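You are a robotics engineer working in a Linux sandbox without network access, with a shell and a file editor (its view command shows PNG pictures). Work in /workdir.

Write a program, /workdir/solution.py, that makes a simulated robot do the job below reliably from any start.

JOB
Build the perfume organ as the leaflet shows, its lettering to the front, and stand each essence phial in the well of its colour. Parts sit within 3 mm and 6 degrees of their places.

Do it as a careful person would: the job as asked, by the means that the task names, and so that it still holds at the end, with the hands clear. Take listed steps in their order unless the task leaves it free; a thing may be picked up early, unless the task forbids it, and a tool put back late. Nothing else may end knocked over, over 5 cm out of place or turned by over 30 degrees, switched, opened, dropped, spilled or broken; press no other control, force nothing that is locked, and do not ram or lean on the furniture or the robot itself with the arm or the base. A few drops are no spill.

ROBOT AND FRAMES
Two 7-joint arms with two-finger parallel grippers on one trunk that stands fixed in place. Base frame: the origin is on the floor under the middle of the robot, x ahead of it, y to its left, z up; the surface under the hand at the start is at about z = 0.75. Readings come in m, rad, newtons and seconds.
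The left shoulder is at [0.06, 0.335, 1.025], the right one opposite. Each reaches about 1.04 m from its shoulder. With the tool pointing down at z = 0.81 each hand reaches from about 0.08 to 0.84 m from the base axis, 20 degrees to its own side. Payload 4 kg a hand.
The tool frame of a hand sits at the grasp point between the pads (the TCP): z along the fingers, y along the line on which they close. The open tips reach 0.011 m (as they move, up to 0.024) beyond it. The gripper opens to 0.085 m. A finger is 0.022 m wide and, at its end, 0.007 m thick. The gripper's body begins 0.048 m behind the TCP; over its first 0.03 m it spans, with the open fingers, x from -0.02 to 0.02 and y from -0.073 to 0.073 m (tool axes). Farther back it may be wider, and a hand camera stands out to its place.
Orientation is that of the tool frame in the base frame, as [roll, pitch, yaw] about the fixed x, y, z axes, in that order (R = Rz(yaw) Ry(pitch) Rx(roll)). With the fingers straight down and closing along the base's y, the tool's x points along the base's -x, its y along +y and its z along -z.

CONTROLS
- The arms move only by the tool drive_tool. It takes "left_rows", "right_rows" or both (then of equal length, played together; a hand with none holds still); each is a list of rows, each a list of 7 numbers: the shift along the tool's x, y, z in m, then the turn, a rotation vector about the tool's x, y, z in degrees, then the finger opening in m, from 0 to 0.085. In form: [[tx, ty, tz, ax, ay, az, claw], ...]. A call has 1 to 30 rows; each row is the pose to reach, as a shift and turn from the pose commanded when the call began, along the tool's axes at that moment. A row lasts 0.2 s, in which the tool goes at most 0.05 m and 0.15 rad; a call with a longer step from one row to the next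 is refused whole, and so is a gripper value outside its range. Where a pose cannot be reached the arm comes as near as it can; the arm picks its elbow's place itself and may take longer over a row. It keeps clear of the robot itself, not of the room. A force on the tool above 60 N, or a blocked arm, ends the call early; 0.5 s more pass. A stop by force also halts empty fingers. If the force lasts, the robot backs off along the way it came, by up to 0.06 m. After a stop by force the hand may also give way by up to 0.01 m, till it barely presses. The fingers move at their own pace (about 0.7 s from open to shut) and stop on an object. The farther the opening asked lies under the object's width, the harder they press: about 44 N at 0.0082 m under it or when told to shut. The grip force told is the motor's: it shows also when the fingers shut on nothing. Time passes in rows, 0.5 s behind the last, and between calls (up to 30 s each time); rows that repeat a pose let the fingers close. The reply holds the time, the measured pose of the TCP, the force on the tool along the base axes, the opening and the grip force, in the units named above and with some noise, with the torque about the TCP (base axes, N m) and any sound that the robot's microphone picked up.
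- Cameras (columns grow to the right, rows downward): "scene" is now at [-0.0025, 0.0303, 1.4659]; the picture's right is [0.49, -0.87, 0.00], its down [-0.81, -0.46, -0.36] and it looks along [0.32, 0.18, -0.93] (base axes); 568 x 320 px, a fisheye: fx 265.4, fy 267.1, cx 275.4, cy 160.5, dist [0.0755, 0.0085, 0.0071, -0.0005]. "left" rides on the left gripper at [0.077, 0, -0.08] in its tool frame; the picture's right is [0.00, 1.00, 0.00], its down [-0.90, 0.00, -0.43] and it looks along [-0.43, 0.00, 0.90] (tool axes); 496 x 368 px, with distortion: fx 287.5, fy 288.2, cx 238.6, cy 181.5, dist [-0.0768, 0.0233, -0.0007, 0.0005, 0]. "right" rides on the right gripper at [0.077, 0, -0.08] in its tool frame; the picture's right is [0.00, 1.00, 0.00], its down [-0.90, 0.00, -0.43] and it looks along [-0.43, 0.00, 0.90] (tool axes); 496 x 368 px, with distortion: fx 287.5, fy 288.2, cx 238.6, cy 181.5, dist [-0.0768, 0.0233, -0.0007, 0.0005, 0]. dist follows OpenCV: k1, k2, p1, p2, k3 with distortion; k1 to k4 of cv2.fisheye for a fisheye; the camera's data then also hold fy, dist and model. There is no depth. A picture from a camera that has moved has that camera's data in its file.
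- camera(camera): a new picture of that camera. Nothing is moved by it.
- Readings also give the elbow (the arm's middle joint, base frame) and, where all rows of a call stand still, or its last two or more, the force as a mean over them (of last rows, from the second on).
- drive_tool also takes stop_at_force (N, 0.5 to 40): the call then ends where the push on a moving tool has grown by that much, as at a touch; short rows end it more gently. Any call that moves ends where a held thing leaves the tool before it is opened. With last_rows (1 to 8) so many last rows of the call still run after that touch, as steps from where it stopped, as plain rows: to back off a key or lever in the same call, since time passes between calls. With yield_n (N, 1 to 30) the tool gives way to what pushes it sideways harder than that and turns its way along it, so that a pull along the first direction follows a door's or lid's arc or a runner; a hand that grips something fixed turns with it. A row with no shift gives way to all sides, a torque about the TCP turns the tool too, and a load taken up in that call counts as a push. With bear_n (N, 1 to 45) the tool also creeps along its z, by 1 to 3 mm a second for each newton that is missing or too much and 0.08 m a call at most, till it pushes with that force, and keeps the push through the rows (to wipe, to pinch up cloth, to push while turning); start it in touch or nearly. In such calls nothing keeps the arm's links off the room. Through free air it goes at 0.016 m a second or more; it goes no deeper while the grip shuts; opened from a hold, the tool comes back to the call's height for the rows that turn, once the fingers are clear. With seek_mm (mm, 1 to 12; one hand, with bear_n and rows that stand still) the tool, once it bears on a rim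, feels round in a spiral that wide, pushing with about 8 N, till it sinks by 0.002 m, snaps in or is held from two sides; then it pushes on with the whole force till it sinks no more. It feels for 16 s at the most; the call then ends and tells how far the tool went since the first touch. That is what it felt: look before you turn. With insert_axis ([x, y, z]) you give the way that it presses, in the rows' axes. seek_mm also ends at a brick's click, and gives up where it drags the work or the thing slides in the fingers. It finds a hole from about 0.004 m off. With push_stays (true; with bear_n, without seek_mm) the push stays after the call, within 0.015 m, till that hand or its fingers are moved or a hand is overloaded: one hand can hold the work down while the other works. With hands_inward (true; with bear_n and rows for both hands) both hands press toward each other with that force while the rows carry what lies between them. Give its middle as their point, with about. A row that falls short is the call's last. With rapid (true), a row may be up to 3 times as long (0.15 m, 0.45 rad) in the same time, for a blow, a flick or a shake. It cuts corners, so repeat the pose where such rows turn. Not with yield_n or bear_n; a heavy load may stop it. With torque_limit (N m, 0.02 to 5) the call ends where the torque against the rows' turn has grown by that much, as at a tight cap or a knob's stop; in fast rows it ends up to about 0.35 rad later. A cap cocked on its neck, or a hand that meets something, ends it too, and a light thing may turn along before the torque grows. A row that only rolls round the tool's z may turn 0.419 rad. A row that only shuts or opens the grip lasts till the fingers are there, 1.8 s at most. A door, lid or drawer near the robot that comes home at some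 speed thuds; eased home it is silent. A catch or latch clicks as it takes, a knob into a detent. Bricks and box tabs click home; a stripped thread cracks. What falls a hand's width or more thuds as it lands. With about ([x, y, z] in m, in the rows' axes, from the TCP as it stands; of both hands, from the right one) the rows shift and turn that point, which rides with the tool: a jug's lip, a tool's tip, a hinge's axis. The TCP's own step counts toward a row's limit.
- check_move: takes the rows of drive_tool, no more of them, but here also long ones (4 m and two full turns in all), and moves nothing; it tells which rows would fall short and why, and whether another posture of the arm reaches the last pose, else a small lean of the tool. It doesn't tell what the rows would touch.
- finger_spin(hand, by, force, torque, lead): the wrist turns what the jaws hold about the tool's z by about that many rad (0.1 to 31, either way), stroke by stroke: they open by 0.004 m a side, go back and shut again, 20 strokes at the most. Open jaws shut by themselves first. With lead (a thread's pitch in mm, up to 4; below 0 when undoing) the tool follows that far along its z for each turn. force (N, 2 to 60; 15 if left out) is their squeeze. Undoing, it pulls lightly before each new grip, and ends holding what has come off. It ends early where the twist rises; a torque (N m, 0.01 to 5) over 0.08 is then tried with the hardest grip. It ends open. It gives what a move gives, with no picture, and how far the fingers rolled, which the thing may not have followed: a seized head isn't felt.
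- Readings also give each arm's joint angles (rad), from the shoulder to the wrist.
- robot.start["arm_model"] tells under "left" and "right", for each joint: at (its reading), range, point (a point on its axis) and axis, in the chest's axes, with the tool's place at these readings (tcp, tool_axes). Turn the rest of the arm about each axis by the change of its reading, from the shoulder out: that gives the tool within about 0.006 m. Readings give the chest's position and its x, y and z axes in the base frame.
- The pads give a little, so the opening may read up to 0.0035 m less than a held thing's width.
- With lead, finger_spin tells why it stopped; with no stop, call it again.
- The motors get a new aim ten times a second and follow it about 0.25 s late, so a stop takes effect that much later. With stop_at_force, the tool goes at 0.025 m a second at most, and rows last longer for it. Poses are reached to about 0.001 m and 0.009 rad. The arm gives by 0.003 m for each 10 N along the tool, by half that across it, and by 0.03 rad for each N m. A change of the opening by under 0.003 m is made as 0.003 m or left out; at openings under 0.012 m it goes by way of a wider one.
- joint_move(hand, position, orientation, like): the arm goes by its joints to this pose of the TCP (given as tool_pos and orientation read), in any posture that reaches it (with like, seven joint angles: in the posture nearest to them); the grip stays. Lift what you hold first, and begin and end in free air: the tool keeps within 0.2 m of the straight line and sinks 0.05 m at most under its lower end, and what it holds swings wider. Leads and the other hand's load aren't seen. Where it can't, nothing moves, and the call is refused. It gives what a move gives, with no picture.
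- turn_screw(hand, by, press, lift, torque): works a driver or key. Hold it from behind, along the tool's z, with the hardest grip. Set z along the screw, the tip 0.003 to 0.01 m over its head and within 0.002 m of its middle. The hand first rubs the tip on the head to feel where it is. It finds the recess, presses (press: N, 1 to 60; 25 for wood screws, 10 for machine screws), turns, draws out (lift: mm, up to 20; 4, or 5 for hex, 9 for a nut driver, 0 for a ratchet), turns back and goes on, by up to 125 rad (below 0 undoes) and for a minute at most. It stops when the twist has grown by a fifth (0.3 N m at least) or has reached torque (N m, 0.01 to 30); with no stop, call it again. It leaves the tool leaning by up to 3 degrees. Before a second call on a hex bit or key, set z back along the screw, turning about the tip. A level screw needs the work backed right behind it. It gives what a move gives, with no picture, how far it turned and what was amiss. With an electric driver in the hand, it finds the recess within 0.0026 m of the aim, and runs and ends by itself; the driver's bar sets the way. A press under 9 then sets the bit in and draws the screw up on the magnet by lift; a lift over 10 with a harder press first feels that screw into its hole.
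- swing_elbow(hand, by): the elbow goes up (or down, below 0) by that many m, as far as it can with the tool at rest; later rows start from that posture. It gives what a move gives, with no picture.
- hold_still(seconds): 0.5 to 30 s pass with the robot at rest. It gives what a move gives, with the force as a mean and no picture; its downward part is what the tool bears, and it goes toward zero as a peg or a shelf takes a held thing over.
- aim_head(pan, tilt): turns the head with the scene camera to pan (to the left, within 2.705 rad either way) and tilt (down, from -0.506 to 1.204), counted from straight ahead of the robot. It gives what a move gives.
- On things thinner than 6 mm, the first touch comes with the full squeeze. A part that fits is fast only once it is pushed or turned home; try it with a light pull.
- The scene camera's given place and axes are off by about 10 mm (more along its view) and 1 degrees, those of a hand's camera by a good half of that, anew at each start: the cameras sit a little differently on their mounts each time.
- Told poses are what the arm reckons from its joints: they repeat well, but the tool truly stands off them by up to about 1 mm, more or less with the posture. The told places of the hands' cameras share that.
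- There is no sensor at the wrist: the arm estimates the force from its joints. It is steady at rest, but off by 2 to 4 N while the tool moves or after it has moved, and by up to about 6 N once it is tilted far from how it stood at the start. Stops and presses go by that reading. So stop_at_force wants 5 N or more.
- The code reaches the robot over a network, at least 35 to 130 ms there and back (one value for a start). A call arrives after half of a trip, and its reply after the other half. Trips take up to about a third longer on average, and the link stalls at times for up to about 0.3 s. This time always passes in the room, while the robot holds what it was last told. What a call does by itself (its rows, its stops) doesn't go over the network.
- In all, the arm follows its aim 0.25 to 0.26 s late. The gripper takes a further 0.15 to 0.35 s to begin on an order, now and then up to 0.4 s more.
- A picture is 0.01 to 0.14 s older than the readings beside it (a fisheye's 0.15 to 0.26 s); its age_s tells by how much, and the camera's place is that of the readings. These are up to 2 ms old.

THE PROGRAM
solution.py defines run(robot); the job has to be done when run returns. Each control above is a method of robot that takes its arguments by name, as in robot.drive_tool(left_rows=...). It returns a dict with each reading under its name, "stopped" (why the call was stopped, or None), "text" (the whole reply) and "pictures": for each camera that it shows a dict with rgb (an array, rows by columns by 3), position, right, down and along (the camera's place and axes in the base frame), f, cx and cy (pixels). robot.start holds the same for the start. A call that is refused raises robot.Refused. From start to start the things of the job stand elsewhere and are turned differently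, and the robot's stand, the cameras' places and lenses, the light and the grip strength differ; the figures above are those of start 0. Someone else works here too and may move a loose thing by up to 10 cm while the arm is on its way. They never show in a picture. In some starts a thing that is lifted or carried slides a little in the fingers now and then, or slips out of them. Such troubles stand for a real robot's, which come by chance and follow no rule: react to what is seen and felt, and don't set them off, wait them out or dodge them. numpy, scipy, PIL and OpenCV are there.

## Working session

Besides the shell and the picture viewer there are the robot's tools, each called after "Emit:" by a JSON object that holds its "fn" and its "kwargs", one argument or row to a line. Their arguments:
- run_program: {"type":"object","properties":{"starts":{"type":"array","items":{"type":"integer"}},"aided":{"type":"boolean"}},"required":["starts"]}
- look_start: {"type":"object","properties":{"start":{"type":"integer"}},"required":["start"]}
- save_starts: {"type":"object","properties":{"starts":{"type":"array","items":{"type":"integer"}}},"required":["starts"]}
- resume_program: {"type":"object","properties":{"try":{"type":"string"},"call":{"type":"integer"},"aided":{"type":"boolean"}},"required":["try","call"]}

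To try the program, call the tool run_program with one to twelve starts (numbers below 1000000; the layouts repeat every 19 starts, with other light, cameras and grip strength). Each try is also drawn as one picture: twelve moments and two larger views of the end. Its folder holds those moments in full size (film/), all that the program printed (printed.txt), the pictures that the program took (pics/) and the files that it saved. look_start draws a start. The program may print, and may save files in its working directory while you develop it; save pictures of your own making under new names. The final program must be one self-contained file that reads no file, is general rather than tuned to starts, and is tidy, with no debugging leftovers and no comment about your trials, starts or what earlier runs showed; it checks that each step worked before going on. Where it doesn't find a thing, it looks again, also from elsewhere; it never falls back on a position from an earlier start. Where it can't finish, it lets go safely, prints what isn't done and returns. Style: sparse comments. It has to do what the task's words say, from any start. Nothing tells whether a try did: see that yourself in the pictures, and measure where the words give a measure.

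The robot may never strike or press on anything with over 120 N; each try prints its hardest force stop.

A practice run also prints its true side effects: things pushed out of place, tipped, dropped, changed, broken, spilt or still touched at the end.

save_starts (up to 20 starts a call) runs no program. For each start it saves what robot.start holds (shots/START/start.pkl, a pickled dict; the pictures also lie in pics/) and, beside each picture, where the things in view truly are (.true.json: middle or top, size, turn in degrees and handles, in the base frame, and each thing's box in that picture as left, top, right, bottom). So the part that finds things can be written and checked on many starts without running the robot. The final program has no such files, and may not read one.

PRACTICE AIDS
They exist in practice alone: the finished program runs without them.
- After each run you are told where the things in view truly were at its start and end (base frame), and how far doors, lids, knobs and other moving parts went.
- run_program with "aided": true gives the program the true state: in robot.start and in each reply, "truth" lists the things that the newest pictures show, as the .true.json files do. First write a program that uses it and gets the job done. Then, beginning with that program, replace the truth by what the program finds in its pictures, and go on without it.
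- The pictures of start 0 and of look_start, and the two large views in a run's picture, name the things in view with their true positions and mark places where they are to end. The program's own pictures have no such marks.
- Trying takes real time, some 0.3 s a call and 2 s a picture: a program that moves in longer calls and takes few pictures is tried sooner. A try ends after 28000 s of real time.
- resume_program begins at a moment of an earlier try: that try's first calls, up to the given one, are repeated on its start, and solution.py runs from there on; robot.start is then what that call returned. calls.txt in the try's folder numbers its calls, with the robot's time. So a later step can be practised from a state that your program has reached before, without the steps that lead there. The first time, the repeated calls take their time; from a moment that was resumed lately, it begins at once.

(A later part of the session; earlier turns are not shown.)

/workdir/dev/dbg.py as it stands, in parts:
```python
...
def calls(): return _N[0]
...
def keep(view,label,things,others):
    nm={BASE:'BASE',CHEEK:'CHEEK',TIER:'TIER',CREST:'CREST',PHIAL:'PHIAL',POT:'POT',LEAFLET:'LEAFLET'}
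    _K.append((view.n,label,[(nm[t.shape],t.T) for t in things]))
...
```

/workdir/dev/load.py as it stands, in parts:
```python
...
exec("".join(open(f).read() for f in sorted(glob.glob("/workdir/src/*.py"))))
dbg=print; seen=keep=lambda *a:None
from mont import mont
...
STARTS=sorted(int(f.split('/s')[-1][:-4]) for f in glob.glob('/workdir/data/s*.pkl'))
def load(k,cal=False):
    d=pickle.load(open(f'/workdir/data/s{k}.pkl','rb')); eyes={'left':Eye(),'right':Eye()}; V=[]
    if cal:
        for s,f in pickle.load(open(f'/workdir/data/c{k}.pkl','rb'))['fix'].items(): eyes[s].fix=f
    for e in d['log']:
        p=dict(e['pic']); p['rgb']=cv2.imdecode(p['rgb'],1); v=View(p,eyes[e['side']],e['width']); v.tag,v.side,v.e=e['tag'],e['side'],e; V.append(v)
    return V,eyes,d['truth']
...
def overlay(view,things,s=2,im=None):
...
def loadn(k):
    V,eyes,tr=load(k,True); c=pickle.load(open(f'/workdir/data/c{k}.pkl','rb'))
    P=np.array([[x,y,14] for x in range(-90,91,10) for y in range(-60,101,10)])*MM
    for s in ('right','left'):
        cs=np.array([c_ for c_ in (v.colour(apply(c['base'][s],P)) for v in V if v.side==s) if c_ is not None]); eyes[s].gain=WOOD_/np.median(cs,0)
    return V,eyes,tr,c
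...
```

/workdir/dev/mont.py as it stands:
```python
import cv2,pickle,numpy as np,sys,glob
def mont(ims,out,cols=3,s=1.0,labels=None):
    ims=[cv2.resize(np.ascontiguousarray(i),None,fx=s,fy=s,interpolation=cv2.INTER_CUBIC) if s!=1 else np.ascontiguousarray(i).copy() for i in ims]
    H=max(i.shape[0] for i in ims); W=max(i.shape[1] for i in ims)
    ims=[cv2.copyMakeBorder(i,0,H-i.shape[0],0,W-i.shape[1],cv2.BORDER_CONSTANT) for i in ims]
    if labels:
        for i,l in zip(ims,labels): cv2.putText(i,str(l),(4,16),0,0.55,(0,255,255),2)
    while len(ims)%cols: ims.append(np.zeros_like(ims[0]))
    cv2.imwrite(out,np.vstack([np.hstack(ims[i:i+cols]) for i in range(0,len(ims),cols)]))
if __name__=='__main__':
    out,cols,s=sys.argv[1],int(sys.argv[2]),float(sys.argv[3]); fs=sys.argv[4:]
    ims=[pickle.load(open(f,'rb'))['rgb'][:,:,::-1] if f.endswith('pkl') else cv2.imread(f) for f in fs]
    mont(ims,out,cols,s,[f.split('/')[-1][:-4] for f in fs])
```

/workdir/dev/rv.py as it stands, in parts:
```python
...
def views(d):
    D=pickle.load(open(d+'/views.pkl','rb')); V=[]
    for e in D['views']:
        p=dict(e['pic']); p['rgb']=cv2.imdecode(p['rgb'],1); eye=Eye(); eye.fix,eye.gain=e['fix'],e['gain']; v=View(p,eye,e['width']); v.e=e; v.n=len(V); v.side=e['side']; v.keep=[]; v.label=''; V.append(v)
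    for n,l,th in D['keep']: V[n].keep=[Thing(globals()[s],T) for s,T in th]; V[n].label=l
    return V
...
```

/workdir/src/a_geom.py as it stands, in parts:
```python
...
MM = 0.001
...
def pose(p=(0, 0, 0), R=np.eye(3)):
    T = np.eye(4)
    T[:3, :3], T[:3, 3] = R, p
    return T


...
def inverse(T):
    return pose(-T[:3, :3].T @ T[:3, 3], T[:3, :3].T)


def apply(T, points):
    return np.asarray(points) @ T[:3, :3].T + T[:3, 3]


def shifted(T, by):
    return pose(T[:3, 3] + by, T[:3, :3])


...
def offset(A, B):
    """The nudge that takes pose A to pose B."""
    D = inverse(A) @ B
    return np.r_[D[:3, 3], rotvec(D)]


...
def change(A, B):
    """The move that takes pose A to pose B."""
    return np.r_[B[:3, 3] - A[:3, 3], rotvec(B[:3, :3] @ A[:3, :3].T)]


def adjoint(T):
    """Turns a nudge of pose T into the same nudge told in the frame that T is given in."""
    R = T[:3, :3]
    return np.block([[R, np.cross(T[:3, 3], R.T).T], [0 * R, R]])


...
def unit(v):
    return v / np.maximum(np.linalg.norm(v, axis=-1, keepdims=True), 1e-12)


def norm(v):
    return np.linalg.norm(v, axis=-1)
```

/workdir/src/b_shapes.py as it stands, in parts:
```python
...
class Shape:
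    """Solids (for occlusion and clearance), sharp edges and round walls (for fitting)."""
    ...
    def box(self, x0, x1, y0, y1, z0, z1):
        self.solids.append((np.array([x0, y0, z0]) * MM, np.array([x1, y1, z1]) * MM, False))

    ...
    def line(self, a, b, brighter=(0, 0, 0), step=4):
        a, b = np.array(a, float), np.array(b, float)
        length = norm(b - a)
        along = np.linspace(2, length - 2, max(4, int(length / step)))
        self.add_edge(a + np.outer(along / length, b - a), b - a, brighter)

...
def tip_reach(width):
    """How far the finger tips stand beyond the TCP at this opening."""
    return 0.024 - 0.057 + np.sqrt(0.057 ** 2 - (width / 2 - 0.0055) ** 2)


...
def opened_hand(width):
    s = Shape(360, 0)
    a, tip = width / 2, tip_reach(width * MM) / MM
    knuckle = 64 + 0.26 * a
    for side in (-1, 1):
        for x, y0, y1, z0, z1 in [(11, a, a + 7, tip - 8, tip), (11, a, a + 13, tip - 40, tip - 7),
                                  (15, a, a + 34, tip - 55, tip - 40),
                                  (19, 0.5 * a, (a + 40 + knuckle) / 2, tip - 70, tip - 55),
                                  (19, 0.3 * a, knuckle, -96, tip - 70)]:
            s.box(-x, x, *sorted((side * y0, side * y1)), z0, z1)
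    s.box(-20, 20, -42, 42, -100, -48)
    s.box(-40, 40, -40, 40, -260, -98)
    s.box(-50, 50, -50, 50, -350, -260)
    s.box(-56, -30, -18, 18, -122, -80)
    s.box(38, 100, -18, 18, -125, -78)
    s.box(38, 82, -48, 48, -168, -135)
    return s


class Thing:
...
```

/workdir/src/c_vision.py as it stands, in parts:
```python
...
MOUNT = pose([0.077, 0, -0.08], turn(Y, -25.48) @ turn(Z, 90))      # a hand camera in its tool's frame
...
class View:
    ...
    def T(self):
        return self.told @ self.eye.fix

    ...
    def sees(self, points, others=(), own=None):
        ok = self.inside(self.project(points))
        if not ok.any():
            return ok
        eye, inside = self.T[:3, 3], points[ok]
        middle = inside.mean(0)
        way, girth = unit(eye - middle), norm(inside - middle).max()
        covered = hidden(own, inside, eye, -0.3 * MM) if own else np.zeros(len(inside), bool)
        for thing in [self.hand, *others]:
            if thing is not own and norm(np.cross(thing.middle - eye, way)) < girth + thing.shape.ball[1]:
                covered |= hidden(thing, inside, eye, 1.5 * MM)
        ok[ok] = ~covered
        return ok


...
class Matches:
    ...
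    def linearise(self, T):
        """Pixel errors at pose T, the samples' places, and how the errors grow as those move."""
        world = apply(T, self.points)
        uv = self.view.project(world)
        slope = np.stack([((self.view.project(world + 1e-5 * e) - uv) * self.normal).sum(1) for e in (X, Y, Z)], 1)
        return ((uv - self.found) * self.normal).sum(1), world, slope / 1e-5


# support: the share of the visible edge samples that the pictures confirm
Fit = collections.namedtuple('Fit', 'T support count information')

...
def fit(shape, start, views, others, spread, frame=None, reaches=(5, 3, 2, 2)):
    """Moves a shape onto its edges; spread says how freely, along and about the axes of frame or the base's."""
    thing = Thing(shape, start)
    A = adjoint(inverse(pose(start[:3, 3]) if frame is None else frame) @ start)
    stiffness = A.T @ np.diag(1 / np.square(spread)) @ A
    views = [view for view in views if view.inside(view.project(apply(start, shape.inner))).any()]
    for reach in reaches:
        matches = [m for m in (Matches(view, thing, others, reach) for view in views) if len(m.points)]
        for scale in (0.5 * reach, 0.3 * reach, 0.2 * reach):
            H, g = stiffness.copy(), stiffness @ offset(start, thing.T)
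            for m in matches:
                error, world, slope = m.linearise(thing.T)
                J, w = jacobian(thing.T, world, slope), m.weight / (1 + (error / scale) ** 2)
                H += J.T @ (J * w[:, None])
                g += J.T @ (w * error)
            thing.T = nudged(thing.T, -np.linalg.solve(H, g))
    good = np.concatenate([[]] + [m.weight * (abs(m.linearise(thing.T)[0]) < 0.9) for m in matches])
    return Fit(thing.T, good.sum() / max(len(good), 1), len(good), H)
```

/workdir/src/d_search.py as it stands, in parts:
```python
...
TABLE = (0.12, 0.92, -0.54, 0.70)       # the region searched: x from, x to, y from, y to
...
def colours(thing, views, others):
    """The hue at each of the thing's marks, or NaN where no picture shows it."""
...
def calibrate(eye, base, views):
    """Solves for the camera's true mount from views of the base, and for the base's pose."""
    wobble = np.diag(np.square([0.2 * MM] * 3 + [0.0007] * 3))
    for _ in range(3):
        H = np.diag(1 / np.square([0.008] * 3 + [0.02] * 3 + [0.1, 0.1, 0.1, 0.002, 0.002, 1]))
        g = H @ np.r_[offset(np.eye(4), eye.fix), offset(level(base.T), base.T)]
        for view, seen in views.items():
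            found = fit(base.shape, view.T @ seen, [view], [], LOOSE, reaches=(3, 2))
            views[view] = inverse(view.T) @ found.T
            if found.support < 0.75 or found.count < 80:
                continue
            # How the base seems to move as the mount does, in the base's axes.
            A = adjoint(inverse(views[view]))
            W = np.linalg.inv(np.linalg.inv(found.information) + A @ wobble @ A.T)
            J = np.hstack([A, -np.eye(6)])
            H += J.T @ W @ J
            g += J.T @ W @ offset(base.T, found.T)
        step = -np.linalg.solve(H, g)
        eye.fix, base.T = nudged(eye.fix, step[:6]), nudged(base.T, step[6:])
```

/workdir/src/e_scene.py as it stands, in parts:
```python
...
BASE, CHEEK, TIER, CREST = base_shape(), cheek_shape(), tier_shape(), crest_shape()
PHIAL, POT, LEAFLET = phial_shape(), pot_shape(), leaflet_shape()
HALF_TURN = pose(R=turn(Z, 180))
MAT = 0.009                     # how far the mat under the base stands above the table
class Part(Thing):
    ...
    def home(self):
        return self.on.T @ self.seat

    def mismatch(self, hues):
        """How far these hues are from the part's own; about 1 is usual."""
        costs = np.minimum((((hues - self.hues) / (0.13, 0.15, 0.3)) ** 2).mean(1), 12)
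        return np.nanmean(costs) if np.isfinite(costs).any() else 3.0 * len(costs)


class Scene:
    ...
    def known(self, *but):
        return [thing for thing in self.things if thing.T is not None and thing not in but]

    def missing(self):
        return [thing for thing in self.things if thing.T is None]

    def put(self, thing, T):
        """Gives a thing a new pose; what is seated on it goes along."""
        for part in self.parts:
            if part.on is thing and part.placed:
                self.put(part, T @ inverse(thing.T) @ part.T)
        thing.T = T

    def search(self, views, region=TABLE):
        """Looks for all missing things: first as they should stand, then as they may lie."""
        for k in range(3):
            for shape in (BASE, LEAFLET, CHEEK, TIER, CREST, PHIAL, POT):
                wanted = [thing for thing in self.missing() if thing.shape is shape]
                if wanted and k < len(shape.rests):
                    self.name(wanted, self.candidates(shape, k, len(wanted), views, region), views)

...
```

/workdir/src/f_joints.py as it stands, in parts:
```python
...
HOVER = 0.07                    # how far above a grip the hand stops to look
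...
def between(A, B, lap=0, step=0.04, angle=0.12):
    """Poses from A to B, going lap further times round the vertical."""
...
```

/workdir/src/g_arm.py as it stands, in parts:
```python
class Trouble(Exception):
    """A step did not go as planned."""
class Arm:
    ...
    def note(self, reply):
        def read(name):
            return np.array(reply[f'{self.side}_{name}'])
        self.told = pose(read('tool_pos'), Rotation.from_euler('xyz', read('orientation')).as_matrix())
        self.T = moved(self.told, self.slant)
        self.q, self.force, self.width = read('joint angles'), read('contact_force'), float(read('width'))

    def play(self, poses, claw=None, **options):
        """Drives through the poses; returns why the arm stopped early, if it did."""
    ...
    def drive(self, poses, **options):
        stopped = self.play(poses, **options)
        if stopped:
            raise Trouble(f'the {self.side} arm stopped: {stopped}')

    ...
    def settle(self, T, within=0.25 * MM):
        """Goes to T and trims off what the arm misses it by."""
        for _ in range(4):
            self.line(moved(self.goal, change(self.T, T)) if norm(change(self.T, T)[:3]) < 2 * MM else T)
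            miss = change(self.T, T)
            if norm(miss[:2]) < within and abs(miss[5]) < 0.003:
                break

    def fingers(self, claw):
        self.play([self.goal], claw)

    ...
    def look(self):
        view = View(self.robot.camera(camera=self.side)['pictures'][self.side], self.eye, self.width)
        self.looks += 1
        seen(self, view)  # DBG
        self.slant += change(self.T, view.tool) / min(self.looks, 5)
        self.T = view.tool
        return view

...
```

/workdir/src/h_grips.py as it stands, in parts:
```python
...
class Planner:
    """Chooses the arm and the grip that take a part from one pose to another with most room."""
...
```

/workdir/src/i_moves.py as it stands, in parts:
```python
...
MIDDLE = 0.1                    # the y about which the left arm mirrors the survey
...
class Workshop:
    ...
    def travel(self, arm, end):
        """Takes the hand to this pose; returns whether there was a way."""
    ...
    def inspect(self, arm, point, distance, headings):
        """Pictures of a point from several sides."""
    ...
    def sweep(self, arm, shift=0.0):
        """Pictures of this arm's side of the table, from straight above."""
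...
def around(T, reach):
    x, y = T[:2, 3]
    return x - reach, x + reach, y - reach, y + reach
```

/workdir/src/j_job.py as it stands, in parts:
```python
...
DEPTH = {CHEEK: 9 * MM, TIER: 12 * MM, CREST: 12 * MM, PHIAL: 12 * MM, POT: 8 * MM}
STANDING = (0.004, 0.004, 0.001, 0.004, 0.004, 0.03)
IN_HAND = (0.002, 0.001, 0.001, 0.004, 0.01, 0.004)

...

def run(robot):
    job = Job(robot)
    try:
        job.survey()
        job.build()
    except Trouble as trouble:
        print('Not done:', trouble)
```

View /workdir/v/a.png

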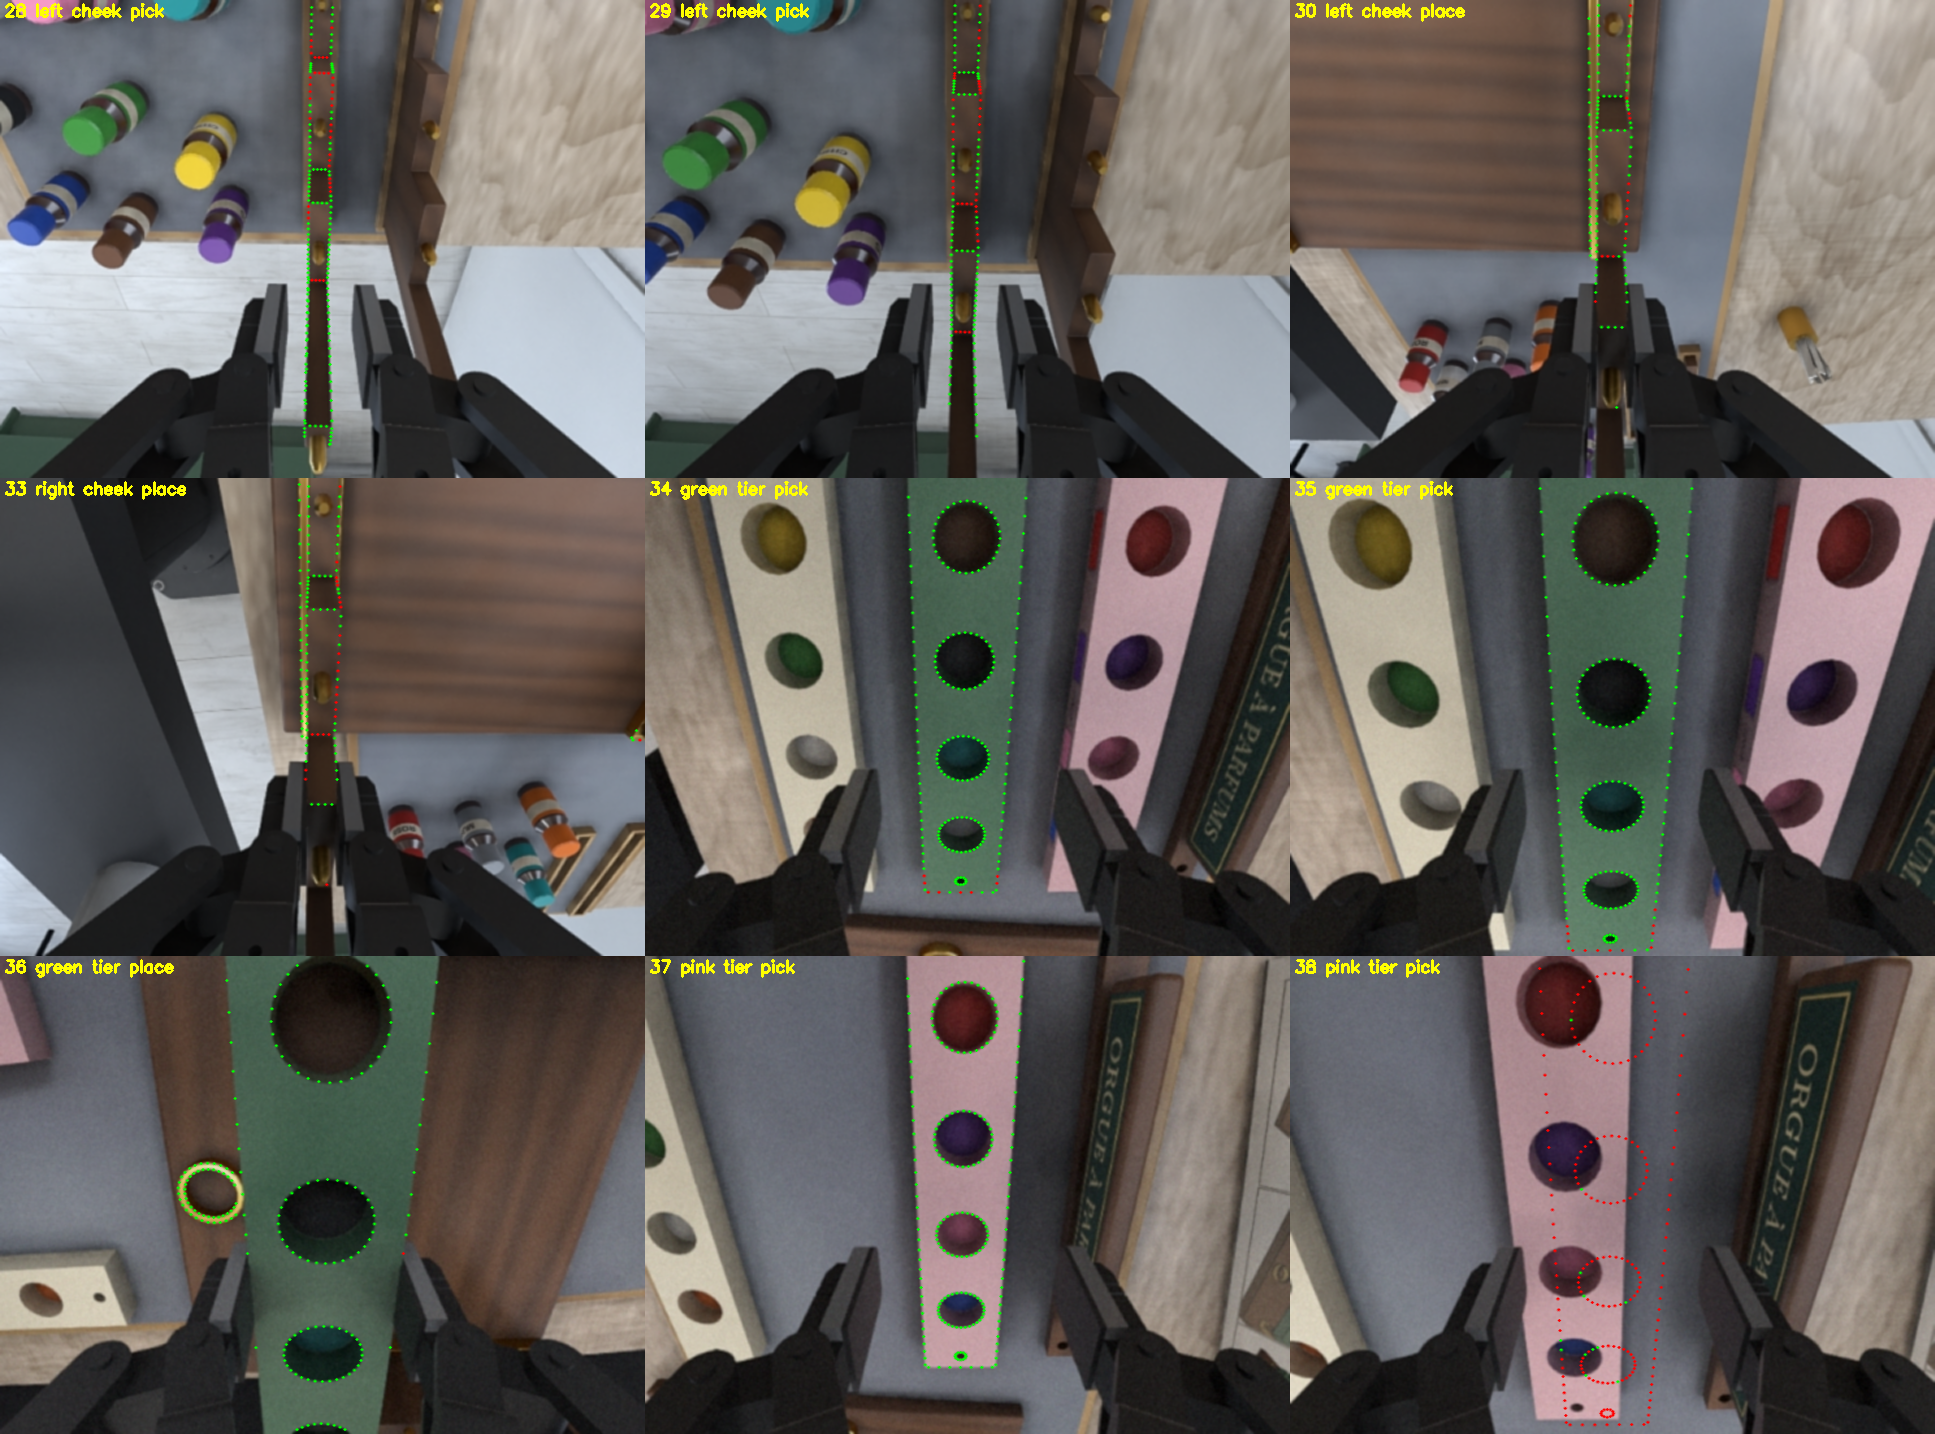

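```bash
cd /workdir; cat > dev/t_fing.py <<'E'
exec(open('dev/load.py').read())
def tips_shape(width):
    s=Shape(360,0); a,tip=width/2/MM,tip_reach(width)/MM
    for side in (-1,1):
        s.line((11,side*a,tip),(11,side*a,tip-30),step=2)
        s.line((11,side*a,tip),(-11,side*a,tip),step=2)
        s.line((-11,side*a,tip),(-11,side*a,tip-24),step=2)
        s.line((11,side*a,tip),(11,side*(a+7),tip),step=1)
    return s
ims=[]; rows=[]
for k in STARTS:
    V,eyes,tr,c=loadn(k)
    for side in ('right','left'):
        vs=[v for v in V if v.side==side]; w=np.mean([v.e['width'] for v in vs]); sh=tips_shape(w); import copy
        us=[]
        for v in vs:
            u=copy.copy(v); u.told=MOUNT; u.hand=Thing(Shape(0,0),np.eye(4)); u.hand.shape.box(0,1,0,1,900,901); us.append(u)
        sh.box(-1,1,-1,1,10,11)
        f=fit(sh,np.eye(4),us,[],[.005]*3+[1e-5]*3,reaches=(8,5,3,2,2))
        rows.append(np.r_[f.T[:3,3]*1000,c['base'][side][2,3]*1000-759,f.support,w*1000]); print(k,side[0],rows[-1])
        if len(ims)<4: ims.append(overlay(us[3],[Thing(sh,f.T)],4)[4*220:,4*40:-4*40])
rows=np.array(rows); print(rows.mean(0),rows.std(0),np.corrcoef(rows[:,2],rows[:,3])[0,1],(rows[:,2]+rows[:,3]).std(),(rows[:,2]+rows[:,3]).mean())
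mont(ims[:3],'v/a.png',1)
E
python3 dev/t_fing.py
```

```text
19 r [ 1.94 -0.01  0.52 -0.04  0.52 85.2 ]
19 l [ 2.01  0.06  0.91 -1.71  0.51 85.2 ]
22 r [ 1.88  0.24 -0.11 -0.07  0.51 85.2 ]
22 l [ 0.5   0.07  0.33 -1.41  0.51 85.2 ]
30 r [-0.05 -0.04  1.43 -0.89  0.68 85.2 ]
30 l [ 1.56  0.05  2.17 -2.59  0.41 85.2 ]
39 r [-0.18  0.04  1.16 -0.69  0.67 85.3 ]
39 l [ 0.02  0.22  1.08 -1.56  0.67 85.3 ]
40 r [ 1.96  0.25  0.63 -0.37  0.51 85.3 ]
40 l [ 2.    0.26 -0.18 -0.7   0.51 85.3 ]
42 r [-0.09  0.41  1.53 -1.48  0.67 85.1 ]
42 l [ 2.07  0.17 -0.24 -1.01  0.52 85.1 ]
44 r [ 0.3  -0.11  1.08 -0.17  0.56 85.3 ]
44 l [ 2.08  0.24 -1.15  0.47  0.52 85.3 ]
46 r [ 2.07  0.24 -0.68  0.37  0.51 85.3 ]
46 l [ 1.85  0.15  0.67 -1.38  0.51 85.3 ]
47 r [ 2.45 -0.06 -0.67  0.42  0.5  85.1 ]
47 l [ 2.28  0.1   0.01 -1.15  0.5  85.1 ]
48 r [ 1.88  0.   -1.49  0.62  0.41 85.  ]
48 l [ 2.51  0.19  0.17 -1.33  0.5  85.  ]
50 r [ 2.14 -0.    0.32  0.04  0.51 85.1 ]
50 l [ 2.11  0.15 -0.64 -0.42  0.51 85.1 ]
51 r [ 2.06  0.03 -0.75  0.93  0.52 85.1 ]
51 l [ 2.4  -0.04  0.11 -1.37  0.53 85.1 ]
52 r [ 2.25  0.14 -0.03  0.17  0.52 85.1 ]
52 l [ 2.41  0.1  -0.22 -0.92  0.53 85.1 ]
54 r [ 2.04 -0.06 -1.24  0.66  0.5  85.1 ]
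54 l [ 2.33  0.22  2.13 -2.69  0.5  85.1 ]
56 r [ 2.11 -0.03 -0.84  0.98  0.51 85.1 ]
56 l [ 2.16 -0.2  -1.94  0.67  0.51 85.1 ]
[ 1.7   0.09  0.14 -0.55  0.53 85.17] [0.84 0.13 1.01 0.98 0.06 0.09] -0.7977453789375204 0.6333194506257558 -0.4177289793987933
```

View /workdir/v/a.png

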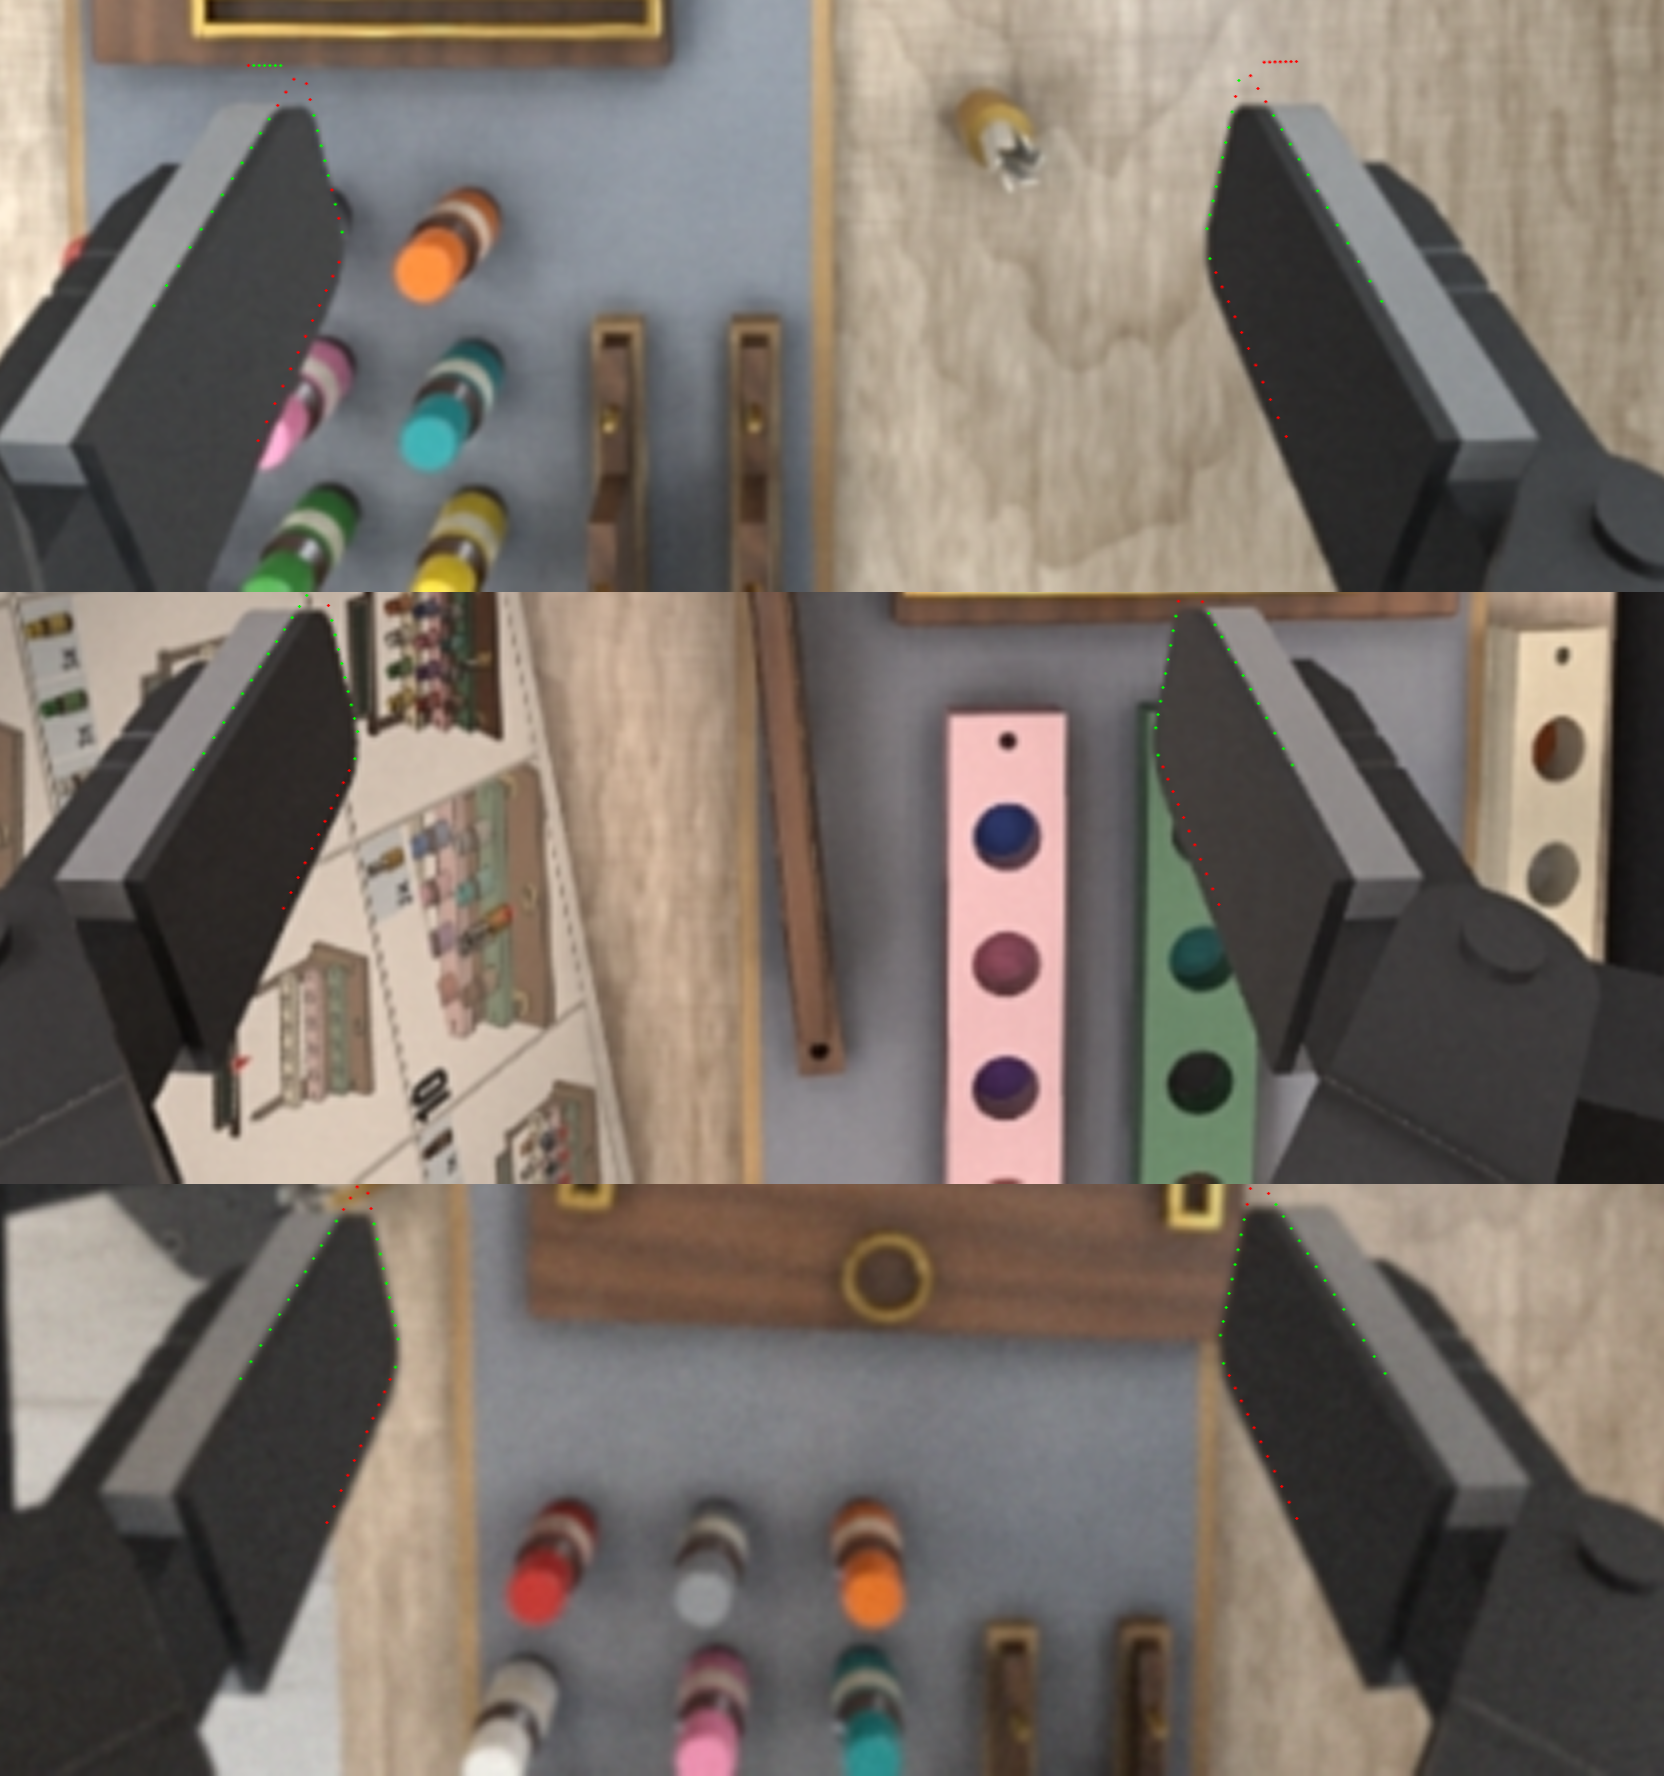

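```bash
cd /workdir; python3 - <<'E'
s=open('dev/t_fing.py').read()
s=s.replace('''        s.line((11,side*a,tip),(11,side*a,tip-30),step=2)
        s.line((11,side*a,tip),(-11,side*a,tip),step=2)
        s.line((-11,side*a,tip),(-11,side*a,tip-24),step=2)
        s.line((11,side*a,tip),(11,side*(a+7),tip),step=1)
''','''        s.line((9,side*a,tip),(-9,side*a,tip),-side*Y,step=1)
        s.line((-11,side*a,tip-3),(-11,side*a,tip-24),-side*Y,step=1)
''').replace("[.005]*3+[1e-5]*3","[.005,.005,.005]+[1e-5]*3").replace("mont(ims[:3]","mont(ims[:1]")
open('dev/t_fing.py','w').write(s)
E
python3 dev/t_fing.py
```

```text
19 r [-0.14 -0.05  0.55 -0.04  0.9  85.2 ]
19 l [-0.07 -0.06  0.98 -1.71  0.9  85.2 ]
22 r [ 0.2   0.26 -0.07 -0.07  0.97 85.2 ]
22 l [ 0.02  0.02  0.37 -1.41  0.97 85.2 ]
30 r [ 0.05 -0.03  1.5  -0.89  0.88 85.2 ]
30 l [ 0.23 -0.03  2.22 -2.59  0.82 85.2 ]
39 r [-0.11  0.05  1.2  -0.69  0.92 85.3 ]
39 l [ 0.1   0.21  1.13 -1.56  0.89 85.3 ]
40 r [-0.14  0.24  0.65 -0.37  0.9  85.3 ]
40 l [-0.1   0.25 -0.14 -0.7   0.92 85.3 ]
42 r [ 0.    0.42  1.53 -1.48  0.89 85.1 ]
42 l [ 0.34  0.08 -0.22 -1.01  0.89 85.1 ]
44 r [ 0.11 -0.05  1.13 -0.17  0.91 85.3 ]
44 l [-0.03  0.3  -1.1   0.47  0.9  85.3 ]
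46 r [-0.12  0.23 -0.65  0.37  0.95 85.3 ]
46 l [-0.19  0.17  0.71 -1.38  0.9  85.3 ]
47 r [ 0.26  0.02 -0.63  0.42  0.9  85.1 ]
47 l [ 0.24  0.13  0.04 -1.15  0.87 85.1 ]
48 r [ 0.19  0.02 -1.44  0.62  0.93 85.  ]
48 l [ 0.35  0.15  0.24 -1.33  0.91 85.  ]
50 r [ 0.03 -0.04  0.36  0.04  0.85 85.1 ]
50 l [ 0.23  0.04 -0.57 -0.42  0.88 85.1 ]
51 r [ 0.24  0.1  -0.69  0.93  0.91 85.1 ]
51 l [ 0.38 -0.06  0.16 -1.37  0.92 85.1 ]
52 r [ 0.04  0.07 -0.03  0.17  0.94 85.1 ]
52 l [ 0.36  0.02 -0.16 -0.92  0.95 85.1 ]
54 r [ 0.16 -0.18 -1.2   0.66  0.9  85.1 ]
54 l [ 0.22  0.31  2.18 -2.69  0.86 85.1 ]
56 r [ 0.05 -0.03 -0.83  0.98  0.88 85.1 ]
56 l [ 0.22 -0.12 -1.93  0.67  0.81 85.1 ]
[ 0.1   0.08  0.18 -0.55  0.9  85.17] [0.17 0.14 1.01 0.98 0.04 0.09] -0.8008887730627315 0.6293346410692335 -0.37723084383791866
```

```bash
cd /workdir; python3 - <<'E'
s=open('src/b_shapes.py').read()
s=s.replace('''            s.box(-x, x, *sorted((side * y0, side * y1)), z0, z1)
''','''            s.box(-x, x, *sorted((side * y0, side * y1)), z0, z1)
        s.line((9, side * a, tip), (-9, side * a, tip), -side * Y, 1)
        s.line((-11, side * a, tip - 3), (-11, side * a, tip - 24), -side * Y, 1)
''')
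open('src/b_shapes.py','w').write(s)

s=open('src/c_vision.py').read()
s=s.replace('''        for thing in [self.hand, *others]:
            if thing is not own and norm(''','''        for thing in others if own and own.shape is self.hand.shape else [self.hand, *others]:
            if norm(''')
s=s.replace('''# support: the share of the visible edge samples that the pictures confirm
Fit = collections.namedtuple('Fit', 'T support count information')''','''# support: the share of the visible edge samples that the pictures confirm; weakest: that for its worst axis
Fit = collections.namedtuple('Fit', 'T support weakest count information')''')
a=s.index('    good = np.concatenate(')
s=s[:a]+'''    good, count, firm, whole = 0, 0, np.zeros(2), np.full(2, 1e-9)
    for m in matches:
        error, _, slope = m.linearise(thing.T)
        confirmed, bearing = m.weight * (abs(error) < 0.9), (unit(slope) @ thing.T[:3, :2]) ** 4
        good, count = good + confirmed.sum(), count + len(error)
        firm, whole = firm + confirmed @ bearing, whole + bearing.sum(0)
    return Fit(thing.T, good / max(count, 1), (firm / whole).min(), count, H)
'''
open('src/c_vision.py','w').write(s)

s=open('src/d_search.py').read()
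s=s.replace('''    """Solves for the camera's true mount from views of the base, and for the base's pose."""''','''    """Solves for the camera's true mount and the base's pose, from views of the base and the finger tips."""''')
s=s.replace("    for _ in range(3):\n        H = np.diag","    for _ in range(4):\n        H = np.diag")
s=s.replace('''        step = -np.linalg.solve(H, g)
        eye.fix''','''            tips = fit(view.hand.shape, view.tool, [view], [], [0.005] * 3 + [1e-5] * 3, reaches=(8, 4, 2))
            if tips.support > 0.8:
                J = np.hstack([adjoint(inverse(view.tool) @ view.T)[:3], np.zeros((3, 6))]) / (0.5 * MM)
                H += J.T @ J
                g += J.T @ offset(view.tool, tips.T)[:3] / (0.5 * MM)
        step = -np.linalg.solve(H, g)
        eye.fix''')
open('src/d_search.py','w').write(s)

s=open('src/e_scene.py').read()
s=s.replace('''    def search(self, views''','''    def confirm(self, thing, views, spread=STANDING):
        """The thing's pose by these pictures if they show it about where it was; else None."""
        others = self.known(thing)
        found = fit(thing.shape, thing.T, views, others, spread, reaches=(8, 5, 3, 2, 2))
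        hues = colours(Thing(thing.shape, found.T), views, others)
        alike = np.isnan(hues).all() or thing.mismatch(hues) < 2.5
        dbg('  confirm', thing.name, [v.n for v in views], '%.2f %.2f' % (found.support, found.weakest), found.count, 'hue %.1f' % thing.mismatch(hues), change(thing.T, found.T) * 1000)  # DBG
        keep(views[-1], thing.name, [Thing(thing.shape, found.T)], others)  # DBG
        return found.T if alike and found.support > thing.shape.least and found.weakest > 0.25 else None

    def review(self, views, region=TABLE):
        """Brings all that these pictures show well up to date."""
        for thing in self.known(self.leaflet):
            points = apply(thing.T, thing.shape.inner)
            if sum(view.sees(points, self.known(thing)).mean() > 0.6 for view in views) > 1:
                T = self.confirm(thing, views)
                if T is None:
                    self.lose(thing)
                else:
                    self.put(thing, T)
        self.search(views, region)

    def lose(self, thing):
        thing.T, thing.placed = None, False

    def search(self, views''')
s=s.replace("HALF_TURN = ","STANDING = (0.004, 0.004, 0.001, 0.004, 0.004, 0.03)\nHALF_TURN = ")
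open('src/e_scene.py','w').write(s)

s=open('src/j_job.py').read()
a=s.index('STANDING = ('); b=s.index('def run(')
s=s[:a]+'''IN_HAND = (0.003, 0.001, 0.002, 0.004, 0.03, 0.004)


class Job(Workshop):
    def relocate(self, point):
        """Looks round a point anew, and then farther afield for whatever is still missing."""
        scene = self.scene
        arm = self.arms[int(point[1] > MIDDLE / 2)]
        spot = np.r_[point[:2], scene.level]
        scene.review(self.inspect(arm, spot, 0.3, (20, 110, 200, 90)), around(pose(spot), 0.2))
        for shift in (0, 0.08):
            if any(thing is not scene.leaflet for thing in scene.missing()):
                dbg(' sweep for', [t.name for t in scene.missing()])  # DBG
                scene.review([view for arm in self.arms for view in self.sweep(arm, shift)])

    def sight(self, arm, part):
        T = self.scene.confirm(part, [arm.look()])
        if T is None:
            point = part.middle
            arm.rise(HOVER)
            self.scene.lose(part)
            raise Trouble(f'the {part.name} is not where it was', point)
        part.T = T

    def pick(self, part, plan):
        arm, grip = plan.arm, plan.grip
        part.T = plan.pick
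        if not self.travel(arm, shifted(part.T @ grip.T, HOVER * Z)):
            raise Trouble(f'no way to the {part.name}')
        arm.fingers(grip.opening)
        self.sight(arm, part)
        arm.drive(between(arm.goal, shifted(part.T @ grip.T, BRINK[part.shape] * Z), step=0.015))
        self.sight(arm, part)
        arm.line(shifted(part.T @ grip.T, BRINK[part.shape] * Z))
        if arm.line(part.T @ grip.T, step=0.003, stop_at_force=7):
            arm.rise(HOVER)
            raise Trouble(f'the fingers meet something at the {part.name}', part.middle)
        self.sight(arm, part)
        arm.fingers(0)
        dbg(' grip %.1f' % (arm.width * 1000), arm.force)  # DBG
        if abs(arm.width - grip.width + 0.001) > 0.003:
            arm.fingers(grip.opening)
            arm.rise(HOVER)
            raise Trouble(f'the {part.name} is not in the fingers', part.middle)
        arm.held, arm.grip = part, inverse(arm.T) @ part.T
        arm.drive(between(arm.goal, shifted(arm.goal, 0.03 * Z), step=0.008))

    def place(self, part, plan):
        arm, scene = plan.arm, self.scene
        spin, depth = pose(R=(inverse(part.home) @ plan.place)[:3, :3]), DEPTH[part.shape]

        def tool(up):
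            return shifted(part.home @ spin @ inverse(arm.grip), up * Z)

        if not self.travel(arm, tool(depth + 0.03)):
            raise Trouble(f'no way for the {part.name}')
        for attempt in range(4):
            view = arm.look()
            found = fit(part.shape, view.tool @ arm.grip, [view], [], IN_HAND, view.tool, (8, 5, 3, 2, 2))
            dbg(' hand', view.n, '%.2f %.2f' % (found.support, found.weakest), found.count, offset(view.tool @ arm.grip @ plan.grip.T, found.T @ plan.grip.T) * 1000)  # DBG
            part.T, arm.grip = found.T, inverse(view.tool) @ found.T
            found = fit(part.on.shape, part.on.T, [view], scene.known(part.on), STANDING)
            dbg(' seat', '%.2f' % found.support, found.count, change(part.on.T, found.T) * 1000)  # DBG
            scene.put(part.on, found.T)
            keep(view, part.name + ' place', [part, part.on], scene.known())  # DBG
            arm.settle(tool(depth + 0.003))
            miss = offset(tool(depth + 0.003) @ arm.grip, arm.T @ arm.grip)
            stop = arm.play(between(arm.goal, shifted(arm.goal, -(depth + 0.006) * Z), step=MM), stop_at_force=6)
            miss2 = offset(tool(0) @ arm.grip, arm.T @ arm.grip)  # DBG
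            height = (arm.T @ arm.grip)[2, 3] - part.home[2, 3]
            dbg(' BLOCKED' if height > 0.003 else ' in', 'miss', miss * 1000, 'end', miss2 * 1000, arm.force, stop and stop[:18])  # DBG
            if height < 0.003:
                break
            if attempt:
                reply = self.robot.drive_tool(**{f'{arm.side}_rows': [[0] * 7] * 3}, bear_n=8, seek_mm=3, insert_axis=(-arm.T[2, :3]).tolist())
                arm.note(reply)
                arm.aim, arm.doubt = arm.told, 3.0
                dbg(' SEEK', offset(tool(0) @ arm.grip, arm.T @ arm.grip) * 1000, arm.force, reply['stopped'], reply['text'][:300])  # DBG
                if (arm.T @ arm.grip)[2, 3] - part.home[2, 3] < 0.003:
                    break
            arm.rise(0.025)
        arm.fingers(plan.grip.opening)
        part.T, part.placed, arm.held = part.home, True, None
        arm.rise(HOVER)
        scene.confirm(part, [arm.look()])

    def build(self):
        for part in self.scene.parts:
            for _ in range(4):
                try:
                    if part.T is None:
                        self.relocate(self.scene.base.middle)
                        continue
                    plans = Planner(self.scene, part).plans(self.arms, part.T, part.home)
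                    if not plans:
                        raise Trouble(f'no grip for the {part.name}', part.middle)
                    plan = plans[0]
                    dbg(part.name, plan.arm.side, '%.1f' % plan.cost, 'call', calls())  # DBG
                    self.pick(part, plan)
                    self.place(part, plan)
                    break
                except Trouble as trouble:
                    dbg('TROUBLE', calls(), trouble.args)  # DBG
                    print(trouble.args[0])
                    if any(arm.held for arm in self.arms):
                        for arm in self.arms:  # DBG
                            if arm.held: keep(arm.look(), 'trouble', [], []); dbg(arm.width, arm.T[:3, 3] * 1000, self.robot.last['text'])  # DBG
                        raise
                    if trouble.args[1:]:
                        self.relocate(trouble.args[1])
            else:
                raise Trouble(f'the {part.name} is not in its place')


'''+s[b:]
s=s.replace("IN_HAND = (","# how far above its grip the finger tips are still clear of a part\nBRINK = {CHEEK: 0.04, TIER: 0.022, CREST: 0.032, PHIAL: 0.023, POT: 0.055}\nIN_HAND = (")
open('src/j_job.py','w').write(s)
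s=open('src/g_arm.py').read()
s=s.replace('''    def fingers(self, claw):''','''    def rise(self, by):
        self.drive(between(self.goal, shifted(self.goal, by * Z), step=0.012))

    def fingers(self, claw):''')
open('src/g_arm.py','w').write(s)
E
sed -i 's/^dbg=print; /dbg=lambda *a:None; /' dev/load.py; sed -i 's/v.tag,v.side,v.e=e\[.tag.\],e\[.side.\],e;/v.tag,v.side,v.e,v.n=e["tag"],e["side"],e,len(V);/' dev/load.py
cat > dev/t_cal2.py <<'E'
exec(open('dev/load.py').read())
for k in STARTS[:6]:
    V,eyes,tr,c=loadn(k)
    for side in eyes:
        base=Thing(BASE,c['base'][side]); seen={v:inverse(v.T)@base.T for v in V if v.side==side}; f0=eyes[side].fix
        t0=time.time(); calibrate(eyes[side],base,seen); print(k,side[0],base.T[2,3]*1000-759,offset(f0,eyes[side].fix)*1000,time.time()-t0)
E
python3 dev/t_cal2.py; dev/mk.sh dev/dbg.py
```

```text
19 l -1.0945184144801487 [-0.    0.39 -0.57  0.43  0.11 -0.65] 0.6638355255126953
19 r 0.22040511863713164 [ 0.06  0.16 -0.23  0.17 -0.19  0.27] 0.6613955497741699
22 l -1.3856188712923085 [-0.04  0.18 -0.01  0.4   0.12 -0.05] 0.6656105518341064
22 r -0.43319758101768 [-0.2   0.1   0.38  0.55  0.47  0.27] 0.7175693511962891
30 l -0.8049553492916175 [-0.04  1.11 -1.63  1.18  0.29 -1.4 ] 0.6290833950042725
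30 r 0.17291269232578088 [ 0.06  0.7  -0.97  0.74 -0.25  0.4 ] 0.7325859069824219
39 l -0.9712768434341115 [-0.19  0.53 -0.51  0.74  0.55 -0.17] 0.6382098197937012
39 r -0.024734468237056717 [-0.06  0.47 -0.61  0.59  0.11  0.03] 0.7292220592498779
40 l -1.2902203390773366 [-0.18 -0.16  0.57  0.06  0.35  0.59] 0.650216817855835
40 r -0.13185190302272076 [-0.19  0.23 -0.22  0.44  0.48  0.31] 0.727041482925415
42 l -1.365688705236039 [-0.01  0.11  0.36  0.56 -0.09  0.47] 0.6578121185302734
42 r -0.16600835254087087 [-0.15  0.72 -1.23  0.64  0.16  2.32] 0.7434978485107422
```

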